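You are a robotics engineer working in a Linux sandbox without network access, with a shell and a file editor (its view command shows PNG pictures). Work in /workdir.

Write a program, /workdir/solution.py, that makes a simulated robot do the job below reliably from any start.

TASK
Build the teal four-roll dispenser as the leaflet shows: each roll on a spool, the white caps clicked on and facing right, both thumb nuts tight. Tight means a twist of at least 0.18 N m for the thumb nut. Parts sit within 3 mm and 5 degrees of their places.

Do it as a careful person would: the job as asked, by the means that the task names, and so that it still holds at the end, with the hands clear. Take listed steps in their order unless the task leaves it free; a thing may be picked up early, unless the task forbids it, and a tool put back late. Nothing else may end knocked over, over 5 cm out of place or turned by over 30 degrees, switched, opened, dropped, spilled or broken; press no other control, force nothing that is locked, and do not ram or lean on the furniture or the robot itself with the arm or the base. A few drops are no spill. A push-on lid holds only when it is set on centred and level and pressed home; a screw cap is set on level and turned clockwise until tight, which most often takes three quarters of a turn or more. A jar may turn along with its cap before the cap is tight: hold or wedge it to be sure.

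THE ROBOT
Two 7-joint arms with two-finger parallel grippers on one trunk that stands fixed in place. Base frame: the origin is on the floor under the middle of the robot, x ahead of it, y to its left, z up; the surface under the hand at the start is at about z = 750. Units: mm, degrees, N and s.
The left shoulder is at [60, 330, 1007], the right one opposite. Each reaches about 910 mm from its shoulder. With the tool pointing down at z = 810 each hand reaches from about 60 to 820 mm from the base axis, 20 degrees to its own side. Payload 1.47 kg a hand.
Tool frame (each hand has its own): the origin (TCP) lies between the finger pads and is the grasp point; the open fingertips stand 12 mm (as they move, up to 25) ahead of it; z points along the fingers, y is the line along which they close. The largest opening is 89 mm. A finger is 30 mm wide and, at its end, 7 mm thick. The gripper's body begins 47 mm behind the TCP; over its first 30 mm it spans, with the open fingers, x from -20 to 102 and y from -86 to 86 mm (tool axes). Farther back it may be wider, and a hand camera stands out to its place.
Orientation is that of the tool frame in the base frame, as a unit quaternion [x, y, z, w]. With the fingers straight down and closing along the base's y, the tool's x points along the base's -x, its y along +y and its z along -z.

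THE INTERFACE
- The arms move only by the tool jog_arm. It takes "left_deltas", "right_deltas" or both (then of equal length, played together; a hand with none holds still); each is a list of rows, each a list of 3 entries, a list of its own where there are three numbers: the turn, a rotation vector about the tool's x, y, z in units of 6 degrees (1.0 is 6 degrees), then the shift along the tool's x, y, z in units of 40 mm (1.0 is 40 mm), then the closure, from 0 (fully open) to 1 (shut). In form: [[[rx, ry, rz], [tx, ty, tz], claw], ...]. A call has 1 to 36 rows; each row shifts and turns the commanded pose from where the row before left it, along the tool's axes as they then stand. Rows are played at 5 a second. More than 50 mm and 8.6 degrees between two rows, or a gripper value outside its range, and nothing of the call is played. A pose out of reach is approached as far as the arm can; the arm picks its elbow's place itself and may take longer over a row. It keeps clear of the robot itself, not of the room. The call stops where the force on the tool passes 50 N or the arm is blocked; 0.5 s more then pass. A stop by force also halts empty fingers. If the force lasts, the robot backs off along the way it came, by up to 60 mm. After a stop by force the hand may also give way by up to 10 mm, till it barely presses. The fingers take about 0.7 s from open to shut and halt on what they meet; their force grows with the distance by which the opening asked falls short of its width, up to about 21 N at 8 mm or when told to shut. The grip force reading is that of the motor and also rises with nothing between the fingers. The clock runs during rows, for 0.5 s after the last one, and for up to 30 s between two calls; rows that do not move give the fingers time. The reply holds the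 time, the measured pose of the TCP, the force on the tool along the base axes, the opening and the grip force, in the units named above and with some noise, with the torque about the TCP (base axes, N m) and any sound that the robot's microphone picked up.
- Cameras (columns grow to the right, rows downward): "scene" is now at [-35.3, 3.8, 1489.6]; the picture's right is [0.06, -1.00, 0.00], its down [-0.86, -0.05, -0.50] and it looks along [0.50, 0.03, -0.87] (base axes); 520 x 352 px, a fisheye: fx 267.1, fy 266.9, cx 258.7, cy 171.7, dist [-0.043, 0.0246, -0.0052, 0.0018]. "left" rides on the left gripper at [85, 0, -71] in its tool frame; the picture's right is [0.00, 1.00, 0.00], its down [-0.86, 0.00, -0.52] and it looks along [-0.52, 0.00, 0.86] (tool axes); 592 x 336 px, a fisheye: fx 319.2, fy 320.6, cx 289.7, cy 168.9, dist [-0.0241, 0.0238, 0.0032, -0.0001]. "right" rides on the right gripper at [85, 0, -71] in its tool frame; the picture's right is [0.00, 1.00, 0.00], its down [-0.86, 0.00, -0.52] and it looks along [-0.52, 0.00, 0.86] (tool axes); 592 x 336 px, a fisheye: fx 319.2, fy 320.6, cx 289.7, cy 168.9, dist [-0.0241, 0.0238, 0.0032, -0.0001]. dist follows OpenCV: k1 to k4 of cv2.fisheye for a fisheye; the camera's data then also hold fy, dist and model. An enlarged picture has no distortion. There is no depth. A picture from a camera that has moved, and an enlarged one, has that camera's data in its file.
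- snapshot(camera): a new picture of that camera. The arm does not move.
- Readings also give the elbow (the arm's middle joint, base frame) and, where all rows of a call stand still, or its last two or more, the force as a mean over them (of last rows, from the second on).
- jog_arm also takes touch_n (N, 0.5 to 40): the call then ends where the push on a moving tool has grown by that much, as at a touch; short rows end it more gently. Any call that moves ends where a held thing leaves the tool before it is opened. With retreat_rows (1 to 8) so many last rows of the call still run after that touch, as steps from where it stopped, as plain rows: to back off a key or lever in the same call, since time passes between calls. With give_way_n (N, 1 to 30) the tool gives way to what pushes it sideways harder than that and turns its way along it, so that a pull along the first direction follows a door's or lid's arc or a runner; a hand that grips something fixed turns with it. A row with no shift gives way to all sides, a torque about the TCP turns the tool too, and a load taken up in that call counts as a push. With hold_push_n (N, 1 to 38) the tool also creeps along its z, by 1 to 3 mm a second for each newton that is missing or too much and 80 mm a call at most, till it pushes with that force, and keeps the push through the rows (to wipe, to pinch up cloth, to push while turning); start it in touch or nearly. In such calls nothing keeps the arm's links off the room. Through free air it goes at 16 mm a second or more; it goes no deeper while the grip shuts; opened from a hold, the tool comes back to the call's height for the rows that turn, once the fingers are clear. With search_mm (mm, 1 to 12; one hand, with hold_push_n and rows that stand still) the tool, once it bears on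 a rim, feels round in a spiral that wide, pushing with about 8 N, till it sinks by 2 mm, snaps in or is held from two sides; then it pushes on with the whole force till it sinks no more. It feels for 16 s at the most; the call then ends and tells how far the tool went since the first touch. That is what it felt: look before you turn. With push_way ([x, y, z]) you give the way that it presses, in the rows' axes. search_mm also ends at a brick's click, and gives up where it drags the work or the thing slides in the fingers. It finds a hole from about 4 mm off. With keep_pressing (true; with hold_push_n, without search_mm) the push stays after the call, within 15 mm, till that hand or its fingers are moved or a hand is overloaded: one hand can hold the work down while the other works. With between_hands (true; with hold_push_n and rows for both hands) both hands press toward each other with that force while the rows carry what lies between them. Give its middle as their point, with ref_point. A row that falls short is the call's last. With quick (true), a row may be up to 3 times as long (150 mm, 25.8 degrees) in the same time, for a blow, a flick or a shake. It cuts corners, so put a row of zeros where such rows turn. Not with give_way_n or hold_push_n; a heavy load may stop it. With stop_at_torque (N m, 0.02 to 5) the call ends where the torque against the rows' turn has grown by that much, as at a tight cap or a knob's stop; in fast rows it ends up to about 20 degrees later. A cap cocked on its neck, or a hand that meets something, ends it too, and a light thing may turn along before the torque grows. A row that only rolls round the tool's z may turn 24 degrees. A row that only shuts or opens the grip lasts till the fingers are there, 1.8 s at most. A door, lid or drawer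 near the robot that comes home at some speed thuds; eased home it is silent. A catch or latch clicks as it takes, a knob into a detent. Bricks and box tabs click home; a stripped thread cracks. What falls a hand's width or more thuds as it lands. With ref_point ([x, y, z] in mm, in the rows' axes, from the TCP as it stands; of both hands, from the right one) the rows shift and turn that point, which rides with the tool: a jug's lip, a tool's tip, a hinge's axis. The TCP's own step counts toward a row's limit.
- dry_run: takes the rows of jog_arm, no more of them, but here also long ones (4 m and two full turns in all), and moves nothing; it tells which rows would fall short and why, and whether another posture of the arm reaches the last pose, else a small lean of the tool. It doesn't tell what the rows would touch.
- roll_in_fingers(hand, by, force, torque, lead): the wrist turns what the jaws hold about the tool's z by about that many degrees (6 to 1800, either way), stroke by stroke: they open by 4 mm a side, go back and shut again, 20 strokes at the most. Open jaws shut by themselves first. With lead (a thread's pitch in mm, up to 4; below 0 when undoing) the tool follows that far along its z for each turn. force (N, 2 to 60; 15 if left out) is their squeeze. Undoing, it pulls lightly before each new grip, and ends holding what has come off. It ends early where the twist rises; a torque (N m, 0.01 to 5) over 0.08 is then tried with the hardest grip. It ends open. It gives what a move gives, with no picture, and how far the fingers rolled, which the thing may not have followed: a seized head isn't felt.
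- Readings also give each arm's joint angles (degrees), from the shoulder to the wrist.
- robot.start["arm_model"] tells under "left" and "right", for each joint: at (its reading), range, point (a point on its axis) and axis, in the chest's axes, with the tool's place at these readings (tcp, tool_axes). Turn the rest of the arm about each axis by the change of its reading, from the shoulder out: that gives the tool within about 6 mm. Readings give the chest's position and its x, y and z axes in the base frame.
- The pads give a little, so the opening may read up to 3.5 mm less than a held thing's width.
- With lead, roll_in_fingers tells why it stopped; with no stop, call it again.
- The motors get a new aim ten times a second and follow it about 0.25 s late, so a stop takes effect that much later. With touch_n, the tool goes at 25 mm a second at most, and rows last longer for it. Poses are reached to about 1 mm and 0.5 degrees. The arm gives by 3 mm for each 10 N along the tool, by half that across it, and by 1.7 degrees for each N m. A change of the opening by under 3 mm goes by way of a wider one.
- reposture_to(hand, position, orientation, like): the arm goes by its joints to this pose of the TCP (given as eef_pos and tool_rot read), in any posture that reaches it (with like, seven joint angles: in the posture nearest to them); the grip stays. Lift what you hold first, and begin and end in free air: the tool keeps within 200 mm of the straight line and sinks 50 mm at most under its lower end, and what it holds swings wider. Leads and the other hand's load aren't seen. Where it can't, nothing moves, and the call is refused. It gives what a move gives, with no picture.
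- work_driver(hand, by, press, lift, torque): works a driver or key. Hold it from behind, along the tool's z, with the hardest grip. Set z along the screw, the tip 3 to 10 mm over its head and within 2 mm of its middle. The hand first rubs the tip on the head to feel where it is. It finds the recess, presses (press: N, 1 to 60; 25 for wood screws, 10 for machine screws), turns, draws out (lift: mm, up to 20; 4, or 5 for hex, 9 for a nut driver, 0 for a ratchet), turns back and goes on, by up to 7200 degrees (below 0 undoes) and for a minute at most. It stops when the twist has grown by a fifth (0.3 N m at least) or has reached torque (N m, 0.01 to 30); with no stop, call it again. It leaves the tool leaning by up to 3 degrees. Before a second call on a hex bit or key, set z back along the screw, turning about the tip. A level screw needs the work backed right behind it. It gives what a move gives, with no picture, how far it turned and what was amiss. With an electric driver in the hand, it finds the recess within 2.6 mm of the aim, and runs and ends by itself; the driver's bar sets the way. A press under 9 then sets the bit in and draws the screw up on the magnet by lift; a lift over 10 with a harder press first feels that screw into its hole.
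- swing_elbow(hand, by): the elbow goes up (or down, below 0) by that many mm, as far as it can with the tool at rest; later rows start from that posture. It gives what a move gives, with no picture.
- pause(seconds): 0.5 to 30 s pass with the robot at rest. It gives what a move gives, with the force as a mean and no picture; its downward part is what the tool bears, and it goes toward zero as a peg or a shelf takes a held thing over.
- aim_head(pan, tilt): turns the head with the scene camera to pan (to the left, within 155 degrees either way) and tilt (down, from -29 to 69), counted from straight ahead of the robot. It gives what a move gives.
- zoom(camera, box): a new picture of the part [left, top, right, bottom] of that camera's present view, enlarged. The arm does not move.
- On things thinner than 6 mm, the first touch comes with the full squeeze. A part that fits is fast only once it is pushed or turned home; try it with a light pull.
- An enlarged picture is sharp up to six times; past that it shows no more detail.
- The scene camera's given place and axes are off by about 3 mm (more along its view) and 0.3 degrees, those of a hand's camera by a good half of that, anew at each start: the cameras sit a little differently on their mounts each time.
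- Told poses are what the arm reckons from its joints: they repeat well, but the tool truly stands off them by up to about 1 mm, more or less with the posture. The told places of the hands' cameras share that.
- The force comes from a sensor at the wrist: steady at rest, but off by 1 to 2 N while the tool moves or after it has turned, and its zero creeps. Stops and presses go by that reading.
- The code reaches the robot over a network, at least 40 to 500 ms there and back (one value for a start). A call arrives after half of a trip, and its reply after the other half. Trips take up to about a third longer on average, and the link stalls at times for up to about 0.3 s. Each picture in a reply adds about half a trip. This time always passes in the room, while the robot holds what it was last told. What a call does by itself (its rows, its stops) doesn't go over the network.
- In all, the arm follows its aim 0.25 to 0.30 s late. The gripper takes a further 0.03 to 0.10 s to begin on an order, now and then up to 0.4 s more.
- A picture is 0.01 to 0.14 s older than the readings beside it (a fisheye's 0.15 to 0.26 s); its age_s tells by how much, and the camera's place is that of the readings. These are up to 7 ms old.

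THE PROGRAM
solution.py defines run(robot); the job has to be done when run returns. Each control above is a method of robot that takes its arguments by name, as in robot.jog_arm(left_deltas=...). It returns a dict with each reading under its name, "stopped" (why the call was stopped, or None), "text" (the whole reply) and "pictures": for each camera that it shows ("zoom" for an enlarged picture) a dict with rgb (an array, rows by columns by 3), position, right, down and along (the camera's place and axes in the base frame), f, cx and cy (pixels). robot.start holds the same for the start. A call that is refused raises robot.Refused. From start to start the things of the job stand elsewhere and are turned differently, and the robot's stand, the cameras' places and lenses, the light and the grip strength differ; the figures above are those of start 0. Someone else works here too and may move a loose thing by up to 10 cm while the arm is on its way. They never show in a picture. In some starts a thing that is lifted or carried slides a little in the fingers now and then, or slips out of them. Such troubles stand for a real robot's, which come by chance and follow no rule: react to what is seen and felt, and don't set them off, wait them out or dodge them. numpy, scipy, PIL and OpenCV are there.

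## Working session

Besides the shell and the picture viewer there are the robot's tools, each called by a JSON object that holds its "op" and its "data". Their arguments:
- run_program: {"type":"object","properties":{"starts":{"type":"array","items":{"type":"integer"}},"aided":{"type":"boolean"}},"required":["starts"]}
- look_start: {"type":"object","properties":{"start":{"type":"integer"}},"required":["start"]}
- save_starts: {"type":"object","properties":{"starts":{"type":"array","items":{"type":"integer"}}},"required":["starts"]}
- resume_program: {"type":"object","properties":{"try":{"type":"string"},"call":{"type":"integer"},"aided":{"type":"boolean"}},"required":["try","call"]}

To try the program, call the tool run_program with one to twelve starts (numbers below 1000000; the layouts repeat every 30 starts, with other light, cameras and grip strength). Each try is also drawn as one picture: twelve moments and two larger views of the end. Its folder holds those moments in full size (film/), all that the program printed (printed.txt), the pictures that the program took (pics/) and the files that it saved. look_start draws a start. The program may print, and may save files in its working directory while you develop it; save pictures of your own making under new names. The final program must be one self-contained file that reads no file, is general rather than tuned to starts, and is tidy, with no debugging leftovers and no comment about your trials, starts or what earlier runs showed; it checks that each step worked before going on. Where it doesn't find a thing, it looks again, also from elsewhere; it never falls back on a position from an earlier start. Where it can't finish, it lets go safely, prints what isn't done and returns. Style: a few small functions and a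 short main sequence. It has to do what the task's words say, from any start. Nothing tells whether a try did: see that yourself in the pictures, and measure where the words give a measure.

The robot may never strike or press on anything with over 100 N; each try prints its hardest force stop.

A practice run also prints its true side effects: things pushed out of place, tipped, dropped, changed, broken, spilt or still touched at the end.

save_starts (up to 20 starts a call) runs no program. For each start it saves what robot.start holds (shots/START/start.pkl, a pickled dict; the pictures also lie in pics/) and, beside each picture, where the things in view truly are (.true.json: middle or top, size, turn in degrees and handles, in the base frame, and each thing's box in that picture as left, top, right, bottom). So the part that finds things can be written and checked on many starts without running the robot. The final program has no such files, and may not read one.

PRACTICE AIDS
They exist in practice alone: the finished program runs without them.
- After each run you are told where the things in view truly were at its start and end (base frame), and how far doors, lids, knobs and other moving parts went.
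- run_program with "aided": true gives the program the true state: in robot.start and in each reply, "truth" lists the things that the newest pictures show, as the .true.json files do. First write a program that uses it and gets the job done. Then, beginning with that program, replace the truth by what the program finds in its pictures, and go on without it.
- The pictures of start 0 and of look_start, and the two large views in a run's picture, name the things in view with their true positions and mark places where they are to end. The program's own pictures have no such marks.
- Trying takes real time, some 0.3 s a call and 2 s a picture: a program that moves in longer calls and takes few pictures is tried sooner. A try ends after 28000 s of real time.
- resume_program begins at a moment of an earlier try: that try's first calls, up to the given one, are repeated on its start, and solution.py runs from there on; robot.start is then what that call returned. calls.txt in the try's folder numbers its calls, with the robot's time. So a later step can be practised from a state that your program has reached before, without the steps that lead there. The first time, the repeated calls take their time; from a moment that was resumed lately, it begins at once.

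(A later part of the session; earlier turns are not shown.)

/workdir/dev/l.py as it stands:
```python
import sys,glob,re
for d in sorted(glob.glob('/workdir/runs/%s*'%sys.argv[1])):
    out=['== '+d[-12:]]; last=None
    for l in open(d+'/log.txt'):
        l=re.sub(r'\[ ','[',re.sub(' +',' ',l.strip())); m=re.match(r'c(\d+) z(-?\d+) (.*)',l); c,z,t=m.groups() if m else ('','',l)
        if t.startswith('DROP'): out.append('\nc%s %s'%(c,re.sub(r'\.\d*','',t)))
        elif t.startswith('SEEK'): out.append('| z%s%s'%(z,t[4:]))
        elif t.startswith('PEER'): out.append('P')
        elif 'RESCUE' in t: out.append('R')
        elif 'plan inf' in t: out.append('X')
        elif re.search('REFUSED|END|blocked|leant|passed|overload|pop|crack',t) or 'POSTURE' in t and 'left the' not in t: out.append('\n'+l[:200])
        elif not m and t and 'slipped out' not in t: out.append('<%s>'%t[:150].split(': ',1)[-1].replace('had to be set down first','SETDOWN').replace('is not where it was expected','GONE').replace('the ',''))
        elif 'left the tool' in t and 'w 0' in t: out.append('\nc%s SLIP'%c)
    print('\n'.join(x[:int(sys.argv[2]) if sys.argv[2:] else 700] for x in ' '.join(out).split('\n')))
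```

{"op": "run_program", "data": {"starts": [1012,1013,1014,1017,1020,1021,1022,1023], "aided": true}}

```text
start 1012: the program ran to its end; ended at 2397 s after 1168 calls; force stops 0; side effects: none; picture: runs/054_start1012/film.png
truly, at the start (base frame, mm): reel support middle [762.0, -122.0, 785.0], turned 180.0 degrees; reel support middle [720.0, -122.0, 785.0], turned 180.0 degrees; reel support middle [678.0, -122.0, 785.0], turned 180.0 degrees; tape spool middle [646.0, 157.0, 767.0], turned 178.0 degrees; orange tape roll middle [691.0, -28.0, 759.0], turned -174.0 degrees; tape spool middle [570.0, 133.0, 771.0], turned -180.0 degrees; green tape roll middle [303.0, 136.0, 759.0], turned 149.0 degrees; tape spool middle [500.0, 133.0, 771.0], turned -180.0 degrees; cream tape roll middle [695.0, 72.0, 759.0], turned -179.0 degrees; tape spool middle [387.0, 100.0, 765.0], turned 179.0 degrees; blue tape roll middle [796.0, 75.0, 759.0], turned 125.0 degrees; tear plate middle [535.0, 61.0, 764.0], turned 180.0 degrees; spool cap middle [323.0, 43.0, 765.0], turned -180.0 degrees; spool cap middle [323.0, -27.0, 765.0], turned 180.0 degrees; spool cap middle [323.0, -97.0, 765.0], turned 180.0 degrees; spool cap middle [295.0, -179.0, 760.0], turned -11.0 degrees
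truly, at the end (base frame, mm): reel support middle [499.0, -115.0, 787.0], turned 2.0 degrees; reel support middle [585.0, -112.0, 787.0], turned -178.0 degrees; reel support middle [542.0, -113.0, 787.0], turned -178.0 degrees; tape spool middle [612.0, -111.0, 806.0], turned 92.0 degrees; orange tape roll middle [607.0, -111.0, 805.0], turned 92.0 degrees; tape spool middle [526.0, -115.0, 806.0], turned 92.0 degrees; green tape roll middle [563.0, -113.0, 805.0], turned -88.0 degrees; tape spool middle [482.0, -116.0, 806.0], turned 91.0 degrees; cream tape roll middle [521.0, -115.0, 805.0], turned 93.0 degrees; tape spool middle [568.0, -113.0, 806.0], turned -88.0 degrees; blue tape roll middle [478.0, -116.0, 805.0], turned 92.0 degrees; tear plate middle [537.0, -14.0, 807.0], turned 2.0 degrees; spool cap middle [510.0, -115.0, 806.0], turned 92.0 degrees; spool cap middle [596.0, -112.0, 806.0], turned 92.0 degrees; spool cap middle [553.0, -113.0, 806.0], turned 92.0 degrees; spool cap middle [467.0, -117.0, 806.0], turned 93.0 degrees

start 1013: the program ran to its end; ended at 1451 s after 826 calls; force stops 0; side effects: none; picture: runs/054_start1013/film.png
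truly, at the start (base frame, mm): reel support middle [762.0, -122.0, 785.0], turned 180.0 degrees; reel support middle [720.0, -122.0, 785.0], turned 180.0 degrees; reel support middle [678.0, -122.0, 785.0], turned 180.0 degrees; tape spool middle [640.0, 133.0, 771.0], turned 180.0 degrees; orange tape roll middle [685.0, -15.0, 759.0], turned -177.0 degrees; tape spool middle [570.0, 133.0, 771.0], turned -180.0 degrees; green tape roll middle [316.0, 138.0, 759.0], turned 1.0 degrees; tape spool middle [500.0, 133.0, 771.0], turned -180.0 degrees; cream tape roll middle [772.0, 105.0, 759.0], turned -45.0 degrees; tape spool middle [430.0, 133.0, 771.0], turned -180.0 degrees; blue tape roll middle [796.0, -15.0, 759.0], turned -94.0 degrees; tear plate middle [516.0, 75.0, 764.0], turned -178.0 degrees; spool cap middle [323.0, 43.0, 765.0], turned -180.0 degrees; spool cap middle [323.0, -27.0, 765.0], turned 180.0 degrees; spool cap middle [323.0, -97.0, 765.0], turned 180.0 degrees; spool cap middle [323.0, -167.0, 765.0], turned -180.0 degrees
truly, at the end (base frame, mm): reel support middle [492.0, -109.0, 787.0], turned 0.0 degrees; reel support middle [578.0, -109.0, 787.0], turned 180.0 degrees; reel support middle [535.0, -109.0, 787.0], turned 180.0 degrees; tape spool middle [604.0, -109.0, 806.0], turned 90.0 degrees; orange tape roll middle [599.0, -109.0, 805.0], turned 90.0 degrees; tape spool middle [519.0, -109.0, 806.0], turned 90.0 degrees; green tape roll middle [557.0, -109.0, 805.0], turned -90.0 degrees; tape spool middle [476.0, -109.0, 806.0], turned 90.0 degrees; cream tape roll middle [514.0, -109.0, 805.0], turned -90.0 degrees; tape spool middle [562.0, -109.0, 806.0], turned -90.0 degrees; blue tape roll middle [471.0, -110.0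, 805.0], turned -88.0 degrees; tear plate middle [536.0, -8.0, 807.0], turned 180.0 degrees; spool cap middle [461.0, -109.0, 806.0], turned 90.0 degrees; spool cap middle [589.0, -109.0, 806.0], turned -90.0 degrees; spool cap middle [546.0, -109.0, 806.0], turned 90.0 degrees; spool cap middle [504.0, -109.0, 806.0], turned -91.0 degrees

start 1014: the program ran to its end; ended at 1714 s after 514 calls; force stops 0; side effects: disp cap1 on the floor; picture: runs/054_start1014/film.png
truly, at the start (base frame, mm): reel support middle [762.0, -122.0, 785.0], turned 180.0 degrees; reel support middle [720.0, -122.0, 785.0], turned 180.0 degrees; reel support middle [678.0, -122.0, 785.0], turned 180.0 degrees; tape spool middle [640.0, 133.0, 771.0], turned 180.0 degrees; orange tape roll middle [685.0, 40.0, 759.0], turned 180.0 degrees; tape spool middle [559.0, 176.0, 765.0], turned 0.0 degrees; green tape roll middle [340.0, 143.0, 759.0], turned -178.0 degrees; tape spool middle [500.0, 133.0, 771.0], turned 180.0 degrees; cream tape roll middle [786.0, 83.0, 759.0], turned 94.0 degrees; tape spool middle [430.0, 133.0, 771.0], turned 180.0 degrees; blue tape roll middle [766.0, -10.0, 759.0], turned 90.0 degrees; tear plate middle [531.0, 58.0, 764.0], turned 178.0 degrees; spool cap middle [323.0, 43.0, 765.0], turned 180.0 degrees; spool cap middle [323.0, -27.0, 765.0], turned 180.0 degrees; spool cap middle [323.0, -97.0, 765.0], turned 180.0 degrees; spool cap middle [323.0, -167.0, 765.0], turned 180.0 degrees
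truly, at the end (base frame, mm): reel support middle [492.0, -106.0, 787.0], turned -179.0 degrees; reel support middle [578.0, -106.0, 787.0], turned -179.0 degrees; reel support middle [534.0, -106.0, 787.0], turned -180.0 degrees; tape spool middle [640.0, 133.0, 771.0], turned 180.0 degrees; orange tape roll middle [685.0, 40.0, 759.0], turned 180.0 degrees; tape spool middle [559.0, 176.0, 765.0], turned 0.0 degrees; green tape roll middle [340.0, 143.0, 759.0], turned -178.0 degrees; tape spool middle [500.0, 133.0, 771.0], turned 180.0 degrees; cream tape roll middle [786.0, 83.0, 759.0], turned 94.0 degrees; tape spool middle [430.0, 133.0, 771.0], turned 180.0 degrees; blue tape roll middle [766.0, -10.0, 759.0], turned 90.0 degrees; tear plate middle [521.0, -52.0, 772.0], turned 172.0 degrees; spool cap middle [323.0, 43.0, 765.0], turned 180.0 degrees; spool cap middle [837.0, 3859.0, 9.0], turned -10.0 degrees; spool cap middle [323.0, -97.0, 765.0], turned 180.0 degrees; spool cap middle [323.0, -167.0, 765.0], turned 180.0 degrees

start 1017: the program ran to its end; ended at 1457 s after 811 calls; force stops 0; side effects: none; picture: runs/054_start1017/film.png
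truly, at the start (base frame, mm): reel support middle [762.0, -122.0, 785.0], turned 180.0 degrees; reel support middle [720.0, -122.0, 785.0], turned 180.0 degrees; reel support middle [678.0, -122.0, 785.0], turned 180.0 degrees; tape spool middle [640.0, 133.0, 771.0], turned 180.0 degrees; orange tape roll middle [693.0, -29.0, 759.0], turned 165.0 degrees; tape spool middle [570.0, 133.0, 771.0], turned -180.0 degrees; green tape roll middle [335.0, 134.0, 759.0], turned 128.0 degrees; tape spool middle [500.0, 133.0, 771.0], turned -180.0 degrees; cream tape roll middle [750.0, 114.0, 759.0], turned -112.0 degrees; tape spool middle [430.0, 133.0, 771.0], turned -180.0 degrees; blue tape roll middle [804.0, -35.0, 759.0], turned 145.0 degrees; tear plate middle [533.0, 61.0, 764.0], turned -175.0 degrees; spool cap middle [323.0, 43.0, 765.0], turned -180.0 degrees; spool cap middle [323.0, -27.0, 765.0], turned 180.0 degrees; spool cap middle [323.0, -97.0, 765.0], turned 180.0 degrees; spool cap middle [323.0, -167.0, 765.0], turned -180.0 degrees
truly, at the end (base frame, mm): reel support middle [491.0, -108.0, 787.0], turned -180.0 degrees; reel support middle [578.0, -108.0, 787.0], turned 180.0 degrees; reel support middle [534.0, -108.0, 787.0], turned -180.0 degrees; tape spool middle [604.0, -108.0, 806.0], turned 90.0 degrees; orange tape roll middle [599.0, -108.0, 805.0], turned 90.0 degrees; tape spool middle [519.0, -108.0, 806.0], turned 90.0 degrees; green tape roll middle [557.0, -108.0, 805.0], turned -90.0 degrees; tape spool middle [476.0, -108.0, 806.0], turned 90.0 degrees; cream tape roll middle [514.0, -108.0, 805.0], turned -90.0 degrees; tape spool middle [562.0, -108.0, 806.0], turned -90.0 degrees; blue tape roll middle [471.0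, -108.0, 805.0], turned 90.0 degrees; tear plate middle [534.0, -8.0, 807.0], turned 180.0 degrees; spool cap middle [503.0, -108.0, 806.0], turned 91.0 degrees; spool cap middle [546.0, -108.0, 806.0], turned 90.0 degrees; spool cap middle [589.0, -108.0, 806.0], turned -90.0 degrees; spool cap middle [460.0, -108.0, 806.0], turned 90.0 degrees

start 1020: the program ran to its end; ended at 1844 s after 1044 calls; force stops 0; side effects: none; picture: runs/054_start1020/film.png
truly, at the start (base frame, mm): reel support middle [762.0, -122.0, 785.0], turned 180.0 degrees; reel support middle [720.0, -122.0, 785.0], turned 180.0 degrees; reel support middle [678.0, -122.0, 785.0], turned 180.0 degrees; tape spool middle [640.0, 133.0, 771.0], turned 180.0 degrees; orange tape roll middle [708.0, -33.0, 759.0], turned 180.0 degrees; tape spool middle [570.0, 133.0, 771.0], turned 180.0 degrees; green tape roll middle [298.0, 154.0, 759.0], turned -84.0 degrees; tape spool middle [497.0, 165.0, 765.0], turned 69.0 degrees; cream tape roll middle [817.0, 111.0, 759.0], turned -124.0 degrees; tape spool middle [430.0, 133.0, 771.0], turned 180.0 degrees; blue tape roll middle [794.0, -39.0, 759.0], turned -103.0 degrees; tear plate middle [533.0, 59.0, 764.0], turned 172.0 degrees; spool cap middle [323.0, 43.0, 765.0], turned 180.0 degrees; spool cap middle [323.0, -27.0, 765.0], turned 180.0 degrees; spool cap middle [323.0, -97.0, 765.0], turned 180.0 degrees; spool cap middle [299.0, -162.0, 761.0], turned -174.0 degrees
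truly, at the end (base frame, mm): reel support middle [492.0, -109.0, 787.0], turned 180.0 degrees; reel support middle [578.0, -109.0, 787.0], turned -180.0 degrees; reel support middle [535.0, -109.0, 787.0], turned 180.0 degrees; tape spool middle [605.0, -110.0, 806.0], turned 91.0 degrees; orange tape roll middle [600.0, -110.0, 805.0], turned 91.0 degrees; tape spool middle [518.0, -110.0, 806.0], turned -90.0 degrees; green tape roll middle [556.0, -110.0, 805.0], turned 89.0 degrees; tape spool middle [475.0, -110.0, 806.0], turned 90.0 degrees; cream tape roll middle [513.0, -110.0, 805.0], turned 90.0 degrees; tape spool middle [561.0, -109.0, 806.0], turned 90.0 degrees; blue tape roll middle [469.0, -110.0, 805.0], turned 90.0 degrees; tear plate middle [535.0, -9.0, 807.0], turned 1.0 degrees; spool cap middle [503.0, -110.0, 806.0], turned -90.0 degrees; spool cap middle [546.0, -109.0, 806.0], turned 90.0 degrees; spool cap middle [459.0, -110.0, 806.0], turned -90.0 degrees; spool cap middle [589.0, -110.0, 806.0], turned -89.0 degrees

start 1021: the program ran to its end; ended at 1493 s after 656 calls; force stops 0; side effects: none; picture: runs/054_start1021/film.png
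truly, at the start (base frame, mm): reel support middle [762.0, -122.0, 785.0], turned 180.0 degrees; reel support middle [720.0, -122.0, 785.0], turned 180.0 degrees; reel support middle [678.0, -122.0, 785.0], turned 180.0 degrees; tape spool middle [652.0, 167.0, 765.0], turned 106.0 degrees; orange tape roll middle [700.0, 11.0, 759.0], turned 154.0 degrees; tape spool middle [570.0, 133.0, 771.0], turned 180.0 degrees; green tape roll middle [356.0, 124.0, 759.0], turned -179.0 degrees; tape spool middle [500.0, 133.0, 771.0], turned 180.0 degrees; cream tape roll middle [750.0, 125.0, 759.0], turned 14.0 degrees; tape spool middle [430.0, 133.0, 771.0], turned 180.0 degrees; blue tape roll middle [795.0, -20.0, 759.0], turned 55.0 degrees; tear plate middle [535.0, 61.0, 764.0], turned 180.0 degrees; spool cap middle [323.0, 43.0, 765.0], turned 180.0 degrees; spool cap middle [323.0, -27.0, 765.0], turned 180.0 degrees; spool cap middle [323.0, -97.0, 765.0], turned 180.0 degrees; spool cap middle [323.0, -167.0, 765.0], turned 180.0 degrees
truly, at the end (base frame, mm): reel support middle [492.0, -110.0, 787.0], turned -180.0 degrees; reel support middle [578.0, -109.0, 787.0], turned 180.0 degrees; reel support middle [535.0, -109.0, 787.0], turned 180.0 degrees; tape spool middle [639.0, 133.0, 771.0], turned 66.0 degrees; orange tape roll middle [700.0, 11.0, 759.0], turned 154.0 degrees; tape spool middle [571.0, 133.0, 771.0], turned 179.0 degrees; green tape roll middle [356.0, 124.0, 759.0], turned -179.0 degrees; tape spool middle [544.0, 70.0, 765.0], turned 112.0 degrees; cream tape roll middle [750.0, 125.0, 759.0], turned 14.0 degrees; tape spool middle [430.0, 133.0, 771.0], turned 180.0 degrees; blue tape roll middle [795.0, -20.0, 759.0],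 turned 55.0 degrees; tear plate middle [536.0, -10.0, 807.0], turned -180.0 degrees; spool cap middle [323.0, 43.0, 765.0], turned 180.0 degrees; spool cap middle [323.0, -27.0, 765.0], turned 180.0 degrees; spool cap middle [323.0, -97.0, 765.0], turned 180.0 degrees; spool cap middle [323.0, -167.0, 765.0], turned 180.0 degrees

start 1022: the program ran to its end; ended at 3839 s after 1689 calls; force stops 0; side effects: none; picture: runs/054_start1022/film.png
truly, at the start (base frame, mm): reel support middle [762.0, -122.0, 785.0], turned 180.0 degrees; reel support middle [720.0, -122.0, 785.0], turned 180.0 degrees; reel support middle [678.0, -122.0, 785.0], turned 180.0 degrees; tape spool middle [640.0, 133.0, 771.0], turned 180.0 degrees; orange tape roll middle [685.0, 12.0, 759.0], turned 178.0 degrees; tape spool middle [570.0, 133.0, 771.0], turned -180.0 degrees; green tape roll middle [332.0, 145.0, 759.0], turned -6.0 degrees; tape spool middle [500.0, 133.0, 771.0], turned -180.0 degrees; cream tape roll middle [724.0, 94.0, 759.0], turned 177.0 degrees; tape spool middle [430.0, 133.0, 771.0], turned -180.0 degrees; blue tape roll middle [791.0, -12.0, 759.0], turned -29.0 degrees; tear plate middle [477.0, 73.0, 763.0], turned -175.0 degrees; spool cap middle [323.0, 43.0, 765.0], turned -180.0 degrees; spool cap middle [323.0, -27.0, 765.0], turned 180.0 degrees; spool cap middle [323.0, -97.0, 765.0], turned 180.0 degrees; spool cap middle [323.0, -167.0, 765.0], turned -180.0 degrees
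truly, at the end (base frame, mm): reel support middle [580.0, -109.0, 787.0], turned -179.0 degrees; reel support middle [536.0, -110.0, 787.0], turned -179.0 degrees; reel support middle [494.0, -110.0, 787.0], turned 1.0 degrees; tape spool middle [606.0, -109.0, 806.0], turned 90.0 degrees; orange tape roll middle [601.0, -109.0, 805.0], turned 90.0 degrees; tape spool middle [520.0, -110.0, 806.0], turned 91.0 degrees; green tape roll middle [559.0, -110.0, 805.0], turned 91.0 degrees; tape spool middle [477.0, -111.0, 806.0], turned 90.0 degrees; cream tape roll middle [515.0, -110.0, 805.0], turned -90.0 degrees; tape spool middle [564.0, -110.0, 806.0], turned -89.0 degrees; blue tape roll middle [472.0, -111.0, 805.0], turned -90.0 degrees; tear plate middle [535.0, -9.0, 807.0], turned -180.0 degrees; spool cap middle [505.0, -110.0, 806.0], turned 91.0 degrees; spool cap middle [549.0, -110.0, 806.0], turned 90.0 degrees; spool cap middle [591.0, -109.0, 806.0], turned -89.0 degrees; spool cap middle [462.0, -111.0, 806.0], turned 89.0 degrees

start 1023: the program ran to its end; ended at 1398 s after 777 calls; force stops 0; side effects: none; picture: runs/054_start1023/film.png
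truly, at the start (base frame, mm): reel support middle [762.0, -122.0, 785.0], turned 180.0 degrees; reel support middle [720.0, -122.0, 785.0], turned 180.0 degrees; reel support middle [678.0, -122.0, 785.0], turned 180.0 degrees; tape spool middle [640.0, 133.0, 771.0], turned 180.0 degrees; orange tape roll middle [682.0, 53.0, 759.0], turned -180.0 degrees; tape spool middle [570.0, 133.0, 771.0], turned -180.0 degrees; green tape roll middle [333.0, 127.0, 759.0], turned 6.0 degrees; tape spool middle [500.0, 133.0, 771.0], turned -180.0 degrees; cream tape roll middle [759.0, 163.0, 759.0], turned -17.0 degrees; tape spool middle [430.0, 133.0, 771.0], turned -180.0 degrees; blue tape roll middle [776.0, 46.0, 759.0], turned -148.0 degrees; tear plate middle [535.0, 61.0, 764.0], turned 180.0 degrees; spool cap middle [323.0, 43.0, 765.0], turned -180.0 degrees; spool cap middle [323.0, -27.0, 765.0], turned 180.0 degrees; spool cap middle [323.0, -97.0, 765.0], turned 180.0 degrees; spool cap middle [323.0, -167.0, 765.0], turned -180.0 degrees
truly, at the end (base frame, mm): reel support middle [492.0, -110.0, 787.0], turned 180.0 degrees; reel support middle [578.0, -110.0, 787.0], turned 180.0 degrees; reel support middle [535.0, -110.0, 787.0], turned -180.0 degrees; tape spool middle [604.0, -110.0, 806.0], turned 90.0 degrees; orange tape roll middle [599.0, -111.0, 805.0], turned 90.0 degrees; tape spool middle [518.0, -111.0, 806.0], turned 90.0 degrees; green tape roll middle [556.0, -111.0, 805.0], turned 90.0 degrees; tape spool middle [475.0, -110.0, 806.0], turned 90.0 degrees; cream tape roll middle [512.0, -111.0, 805.0], turned -90.0 degrees; tape spool middle [561.0, -111.0, 806.0], turned -90.0 degrees; blue tape roll middle [470.0, -110.0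, 805.0], turned 90.0 degrees; tear plate middle [536.0, -10.0, 807.0], turned -180.0 degrees; spool cap middle [460.0, -110.0, 806.0], turned -90.0 degrees; spool cap middle [546.0, -111.0, 806.0], turned 76.0 degrees; spool cap middle [502.0, -111.0, 806.0], turned -90.0 degrees; spool cap middle [588.0, -110.0, 806.0], turned -90.0 degrees
```

```bash
cd /workdir && timeout 60 python dev/l.py 054 330
```

```text
== 54_start1012 
c115 DROP support [491 -109 834 ] <it tipped over in fingers> | z19 support 0.71 [769 -23 782] t0 
c195 DROP tear plate [536 -3 839] | z28 tear plate 0.52 [534 21 758] t23 ERR [0.1 -1.6 -0.1] t32 MISSING tear plate | z30 tear plate 0.52 [535 22 758] t21 ERR [1. -1.2 -0.5] t32 MISSING tear plate P | z33 tear plate 0.25 [511 6 820] t20 ERR [-23. -16.7 62.1] t32 MISSING tear plate P | z36 tear plate 0.18 [568 22 829] t9 ERR [34.
c622 DROP spool [423 126 808] | z101 spool 0.78 [434 136 782] t0 
c923 DROP cap [525 100 817] | z138 cap 0.83 [469 42 759] t164 R R R <cap SETDOWN> | z143 cap 0.83 [692 75 761] t2 <The dispenser is built.> 
c1168 z164 END t=2397 cpu=1039 mem=297MB
== 54_start1013 
c110 DROP support [763 -123 868] | z19 support 0.79 [732 9 766] t94 R R 
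c139 z20 REFUSED reposture_to {'hand': 'left', 'position': [735.9972428095708, 46.65279804127966, 830.0120168836121], 'like': [18.587957331379624, 63.319050213647884, -0.03024374447154978, 43.96822392 <it found no way there; nothing moved> | z23 support 0.61 [734 8 756] t90 ERR [2.2 1.3 -9.2] t95 R R <support SETDOWN> | z27 supp
c279 DROP tear plate [534 -1 848] | z39 tear plate 0.85 [547 48 763] t6 ERR [0.5 -1.3 -0.5] t180 
c372 DROP thumb nut [445 -69 846] | z52 thumb nut 0.69 [446 -68 780] t1 
c460 DROP cap [589 81 852] | z64 cap 0.73 [641 133 788] t3 <The dispenser is built.> 
c826 z106 END t=1451 cpu=451 mem=289MB
== 54_start1014 
c145 DROP tear plate [534 -7 840] | z24 tear plate 0.85 [531 -56 771] t4 ERR [-0.4 -0.8 -1.1] t180 X R R <fingers met something on their way down> | z30 tear plate 0.87 [531 -53 771] t1 ERR [-0.5 -0.2 -1.1] t180 X X X <there is no way to grip it> X X X <tear plate had to be drawn into open first> | z38 tear plate 0.81 [521 -53 7
c514 z83 END t=1714 cpu=1254 mem=295MB
== 54_start1017 <it does not line up> | z23 support 0.68 [764 -136 792] t0 
c206 DROP tear plate [535 -3 842 ] | z31 tear plate 0.84 [528 58 763] t5 ERR [0.9 0. -1.1] t180 
c295 DROP thumb nut [405 18 810] | z44 thumb nut 0.59 [368 23 754] t180 R R <it tipped over in fingers> 
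c326 SLIP | z48 thumb nut 0.76 [371 44 752] t179 R R <thumb nut SETDOWN> | z52 thumb nut 0.90 [738 67 759] t1 <The dispenser is built.> 
c811 z104 END t=1457 cpu=348 mem=294MB
== 54_start1020 
c145 DROP tear plate [534 21 839] | z24 tear plate 0.80 [540 18 750] t2 ERR [1.1 -0.8 -1.6] t180 X X X <there is no way to grip it> X X X <there is no way to grip it> X X X <tear plate had to be drawn into open first> | z35 tear plate 0.79 [549 19 752] t5 X X X <there is no way to grip it> X X X <there is no way to grip it> X X 
c686 DROP cream roll [760 133 842] | z101 cream roll 0.93 [765 141 761] t1 
c737 DROP cap [449 64 810] | z108 cap 0.83 [411 77 760] t3 
c815 DROP cream reel [567 -44 899] | z119 cream reel 0.61 [569 -50 797] t90 R R <cream reel SETDOWN> | z123 cream reel 0.85 [672 87 768] t14 
c949 DROP cap [322 -99 837] | z134 cap 0.78 [322 -97 766] t177 ERR [-0.4 -0. 2.3] t0 R <The dispenser is built.> 
c1044 z142 END t=1844 cpu=537 mem=295MB
== 54_start1021 
c145 DROP tear plate [536 3 839] | z23 tear plate 0.67 [542 86 760] t6 | z29 spool 0.66 [534 86 769] t109 R R R <fingers did not close on it> | z48 spool 0.29 [531 83 770] t118 ERR [1.5 1. 1.5] t110 MISSING spool | z50 spool 0.33 [532 80 760] t172 ERR [-1.3 -3. -5.5] t110 MISSING spool P | z53 spool 0.62 [535 87 766] t110 R R <f
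c656 z103 END t=1492 cpu=468 mem=289MB
== 54_start1022 
c46 DROP support [613 -109 869] <it does not line up> | z15 support 0.81 [718 -150 768] t92 R R R R R R R | z23 support 0.76 [640 82 756] t89 R R 
c157 SLIP | z27 support 0.76 [399 -79 756] t90 R R <fingers met something on their way down> | z31 support 0.73 [390 -50 756] t90 R R <support SETDOWN> | z35 support 0.81 [362 84 756] t89 R R <support SETDOWN> | z39 support 0.73 [370 96 765] t95 R R R <support SETDOWN> | z49 support 0.76 [750 -53 757] t92 R R 
c381 z50 REFUSED reposture_to {'hand': 'left', 'position': [331.2885261891646, -73.92739274333536, 864.0], 'like': [37.75137751173148, 8.697170929293504, 1.3735055190210481, 148.20930368649636, -56.05 <it found no way there; nothing moved> | z53 support 0.73 [390 -50 755] t92 R R <support SETDOWN> | z57 support 0.72 [361 87 781]
c956 DROP tear plate [514 29 847] | z118 tear plate 0.82 [517 17 749] t3 X X X <there is no way to grip it> X X X <there is no way to grip it> X X X <tear plate had to be drawn into open first> | z129 tear plate 0.84 [439 14 752] t3 | z131 thumb nut 0.83 [379 -9 759] t2 X X <there is no way to grip it> X R <tear plate SETDOWN> |
c1146 DROP thumb nut [423 -17 845] | z148 thumb nut 0.47 [397 -20 760] t88 MISSING thumb nut | z150 thumb nut 0.62 [396 -20 760] t90 R R <thumb nut SETDOWN> | z154 thumb nut 0.88 [429 39 758] t1 
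c1572 DROP blue roll [674 70 845] | z202 blue roll 0.91 [670 68 760] t0 <The dispenser is built.> 
c1689 z214 END t=3839 cpu=1248 mem=289MB
== 54_start1023 
c141 DROP tear plate [534 29 838] | z23 tear plate 0.82 [534 18 752] t6 ERR [-0.8 -1. 0. ] t180 X X X <there is no way to grip it> X X X <there is no way to grip it> X X X <tear plate had to be drawn into open first> | z34 tear plate 0.81 [435 14 753] t6 X 
c650 DROP cap [410 71 807] | z93 cap 0.83 [444 72 758] t180 R R <cap SETDOWN> | z97 cap 0.81 [390 75 760] t2 <The dispenser is built.> 
c777 z105 END t=1398 cpu=380 mem=284MB
```

```bash
cd /workdir && grep -A200 "DROP tear" runs/054_start1014/log.txt | grep -v "plan inf\|no way\|  see " | cut -c1-170 | head -60
```

```text
c145 z21 DROP tear plate [534.8  -7.7 840.7]
tear plate: it slipped out of the fingers
c163 z24 SEEK tear plate 0.85 [531 -56 771] t4 ERR [-0.4 -0.8 -1.1] t180
c171 z26   plan 63.1 left tear plate [534.  -54.1 794.3] z [ 0.2 -0.1 -1. ] cam [-1.   0.1 -0.3] w 24 RESCUE
c177 z27   plan 61.9 left tear plate [534.  -54.1 794.3] z [ 0.2 -0.1 -1. ] cam [-1.   0.1 -0.3] w 24 RESCUE
c179 z27    jog_ touch_n=8 [533.7 -54.4 799.2] F [-0.2 -0.4  1.1] w 35.5 row 8: touch
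tear plate: the fingers met something on their way down
c198 z30 SEEK tear plate 0.87 [531 -53 771] t1 ERR [-0.5 -0.2 -1.1] t180
c220 z35 DRAG tear plate [530.4 -53.4 770.9] [-100.3   14.6    0. ]
c225 z35    jog_ touch_n=3 [460.  -53.2 798.2] F [0.3 0.3 0.2] w 0.0 row 12: touch
c226 z35    jog_ hold_push_n=6 [362.1 -39.2 774.5] F [3.6 0.5 5.9] w 0.0
tear plate: the tear plate had to be drawn into the open first
c246 z38 SEEK tear plate 0.81 [521 -53 771] t3 ERR [-0.3 -0.9 -1.4] t180
c287 z46 DRAG tear plate [520.9 -52.3 770.8] [-100.3   14.5    0. ]
c292 z46    jog_ touch_n=3 [448.3 -52.4 798.6] F [0.  0.1 0.2] w 0.0 row 12: touch
c293 z46    jog_ hold_push_n=6 [357.6 -40.  774.3] F [15.2 -1.4  5.9] w 0.0
tear plate: the tear plate had to be drawn into the open first
c295 z46    jog_ [346.3 -38.3 816.6] F [-0.2 -0.2  0. ] w 10.1 heard: thud, thud
c312 z49 SEEK tear plate 0.86 [521 -53 771] t5 ERR [-0.2 -0.5 -1.1] t180
c312 z49   weak cap 0.01 [323.4 -28.4 766.8]
c312 z49   plan 61.1 left tear plate [547.8 -54.2 794.4] z [-0.3 -0.1 -1. ] cam [-1.   0.2  0.3] w 24 RESCUE
c318 z50   plan 60.0 left tear plate [547.8 -54.2 794.4] z [-0.3 -0.1 -1. ] cam [-1.   0.2  0.3] w 24 RESCUE
c320 z50    jog_ touch_n=8 [548.7 -53.4 799.4] F [-0.5  0.7  0.8] w 36.0 row 8: touch
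tear plate: the fingers met something on their way down
c339 z53 SEEK cap 0.29 [450 -42 774] t158 ERR [127.2  54.3  10.2] t0 tear plate 0.77 [521 -51 771] t4 ERR [-0.2 -0.5 -1.3] t180 MISSING cap
c363 z58 DRAG tear plate [521.1 -51.7 770.6] [-100.3   14.     0. ]
c369 z58    jog_ touch_n=3 [444.9 -51.1 798.3] F [ 0.3 -0.4  0.7] w 0.0 row 13: touch
c370 z58    jog_ hold_push_n=6 [351.9 -38.4 774.3] F [10.2 -0.9  5.5] w 0.0
tear plate: the tear plate had to be drawn into the open first
c389 z61 SEEK cap 0.19 [444 -44 793] t5 ERR [120.7  53.5  26.6] t0 tear plate 0.44 [513 -51 774] t5 ERR [-7.7  1.   2.1] t180 MISSING cap MISSING tear plate
c397 z63 SEEK cap 0.21 [470 -37 794] t6 ERR [146.8  60.4  28. ] t0 tear plate 0.86 [521 -52 771] t4 ERR [-0.3  0.  -1.3] t180 MISSING cap
c406 z65   plan 74.4 left tear plate [547.6 -54.  794.5] z [-0.3 -0.  -1. ] cam [-1.   0.1  0.3] w 24 RESCUE
c413 z66   plan 72.9 left tear plate [547.6 -54.  794.5] z [-0.3 -0.  -1. ] cam [-1.   0.1  0.3] w 24 RESCUE
c415 z66    jog_ touch_n=8 [548.8 -52.7 798.9] F [-0.1  1.4  1.2] w 35.5 row 8: touch
tear plate: the fingers met something on their way down
c433 z69 SEEK cap 0.26 [450 -34 787] t7 ERR [127.1  62.9  20.4] t0 tear plate 0.34 [509 -47 778] t9 ERR [-12.1   3.5   5.6] t180 MISSING cap MISSING tear plate
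c441 z71 SEEK cap 0.20 [565 -58 797] t119 ERR [241.2  37.9  32.4] t0 tear plate 0.84 [521 -52 771] t2 ERR [-0.2 -1.  -0.8] t180 MISSING cap
c465 z76 DRAG tear plate [520.7 -51.9 771.1] [-100.4   13.4    0. ]
c471 z76    jog_ touch_n=3 [446.1 -52.  798.2] F [0.  0.  0.3] w 0.0 row 12: touch
c472 z76    jog_ hold_push_n=6 [351.3 -38.2 774.4] F [10.5 -1.2  5.8] w 0.0
tear plate: the tear plate had to be drawn into the open first
c492 z79 SEEK cap 0.26 [448 -34 790] t4 ERR [124.6  63.   23.3] t0 tear plate 0.40 [499 -49 771] t4 ERR [-21.8   2.9  -1.1] t180 MISSING cap MISSING tear plate
c502 z81 SEEK cap 0.21 [461 -39 787] t8 ERR [138.   57.9  20.1] t0 tear plate 0.86 [521 -52 771] t5 ERR [-0.3  0.1 -1.1] t180 MISSING cap
c510 z83 STEP clearing the hands t=1682 cpu=1254
Not done: tear plate, thumb nut 1, thumb nut 2, making the orange reel, hanging the orange reel, making the green reel, hanging the green reel, making the cream reel, han
c514 z83 END t=1714 cpu=1254 mem=295MB
```

```bash
cd /workdir && grep -A300 "STEP making the orange" runs/054_start1021/log.txt | grep -v "plan inf" | cut -c1-150 | tail -n +10 | head -42
```

```text
c276 z41    jog_ touch_n=4 [640.6 131.2 798.1] F [ 0.2  0.5 -0.2] w 34.1 row 10: touch
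c277 z41    jog_ hold_push_n=5 [641.2 131.  798. ] F [-1.2  0.8  4.9] w 34.1
c278 z41    jog_ hold_push_n=5 search_mm=3 [638.3 133.7 792.5] F [-0.1 -1.2  0.6] w 34.1 the left went: [-3.0, 2.7, -5.7] row 8: sank
c282 z42   see spool rack 0.80 [536.8 131.4 749.6] t0.1 moved [0.2 0.2 0. ] 
c282 z42   see spool 0.90 [640.5 131.6 775.4] t0.2 moved [-1.1  0.5 -0.3] ERR [ 1.4 -1.4 -0.9] t0
c282 z42   plan 25.9 left spool [534.9  91.9 790.8] z [-0.1 -0.6 -0.8] cam [ 0.2  0.8 -0.6] w 36.4 RESCUE
c292 z44   see spool 0.69 [534.   86.7 766.3] t109.3 moved [-0.3  0.2 -2.3] ERR [-0.3 -1.2 -3. ] t110
c292 z44   plan 28.3 left spool [534.4  92.2 788.5] z [-0.1 -0.6 -0.8] cam [ 0.2  0.8 -0.6] w 36.4 RESCUE
c296 z45   see spool 0.75 [534.9  86.9 767.3] t110.0 moved [1.  0.3 1. ] ERR [ 0.7 -0.9 -1.9] t110
c296 z45   plan 26.2 left spool [535.4  92.7 789.5] z [-0.1 -0.6 -0.8] cam [ 0.2  0.8 -0.6] w 36.4 RESCUE
c298 z45    jog_ touch_n=8 [535.6  92.7 790.1] F [0.3 0.1 0.4] w 48.4
making the orange reel: the fingers did not close on it
c316 z48 SEEK spool 0.29 [531  83 770] t118 ERR [1.5 1.  1.5] t110 MISSING spool
c325 z50 SEEK spool 0.33 [532  80 760] t172 ERR [-1.3 -3.  -5.5] t110 MISSING spool
c325 z50 PEER [534.9  86.9 750. ] 320
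c336 z53 SEEK spool 0.62 [535  87 766] t110 
c336 z53   plan 30.4 left spool [535.9  92.4 788.6] z [-0.1 -0.6 -0.8] cam [ 0.2  0.8 -0.6] w 36.4 RESCUE
c340 z54   see spool 0.72 [536.1  86.9 767.5] t110.2 moved [1.2 0.1 1.1] ERR [ 0.9 -0.9 -1.6] t110
c340 z54   plan 27.4 left spool [536.7  92.8 789.7] z [-0.1 -0.6 -0.8] cam [ 0.2  0.8 -0.6] w 36.4 RESCUE
c342 z54    jog_ touch_n=8 [536.7  93.4 789.5] F [ 0.2 -0.2  0.1] w 48.4
making the orange reel: the fingers did not close on it
c360 z57 SEEK spool 0.65 [536  87 768] t109 
c360 z57   plan 30.5 left spool [533.   93.  790.1] z [ 0.  -0.6 -0.8] cam [ 0.2  0.8 -0.6] w 36.4 RESCUE
c364 z58   see spool 0.74 [537.4  87.  767.5] t110.0 moved [ 1.5  0.1 -0.7] ERR [ 1.2 -0.8 -1.7] t110
c364 z58   plan 29.0 left spool [534.5  93.5 789.3] z [ 0.  -0.6 -0.8] cam [ 0.2  0.8 -0.6] w 36.4 RESCUE
c364 z58 DRAG spool [537.4  87.  767.5] [  1.6 -21.9   0. ]
c369 z58    jog_ touch_n=3 [529.4  77.7 820.3] F [0.3 0.1 0.9] w 0.0 row 12: touch
c370 z58    jog_ hold_push_n=6 [531.6  54.8 821.5] F [ 0.2 -0.5  5.7] w 0.0
making the orange reel: the spool had to be drawn into the open first
c387 z61 SEEK spool 0.74 [539  99 762] t161 
c387 z61   plan 68.0 left spool [540.8  99.9 784.4] z [-0.2 -0.4 -0.9] cam [ 0.2  0.9 -0.4] w 36.4 RESCUE
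c393 z62   see spool 0.73 [539.7  98.9 763. ] t158.1 moved [0.4 0.2 0.7] ERR [ 0.4 -2.  -2.1] t158
c393 z62   plan 65.7 left spool [538.8  93.4 784.3] z [-0.  -0.1 -1. ] cam [ 0.1  1.  -0.1] w 36.4 RESCUE
c395 z62    jog_ touch_n=8 [538.5  92.8 784. ] F [ 0.  -0.5 -0.2] w 48.8
making the orange reel: the fingers did not close on it
c413 z65 SEEK spool 0.69 [538  98 763] t161 
c413 z65   plan 65.3 left spool [537.6  93.5 784.2] z [-0.  -0.2 -1. ] cam [ 0.1  1.  -0.2] w 36.4 RESCUE
c418 z66   see spool 0.72 [539.8  98.6 762.8] t159.0 moved [1.8 0.6 0.2] ERR [ 0.6 -1.3 -2.2] t158
c418 z66   plan 65.4 left spool [541.3  99.  784.9] z [-0.2 -0.4 -0.9] cam [ 0.2  0.9 -0.4] w 36.4 RESCUE
c420 z66    jog_ touch_n=8 [541.   97.9 785.6] F [0.  0.2 0.1] w 48.8
making the orange reel: the fingers did not close on it
c437 z69 SEEK spool 0.76 [542 100 759] t176 
```

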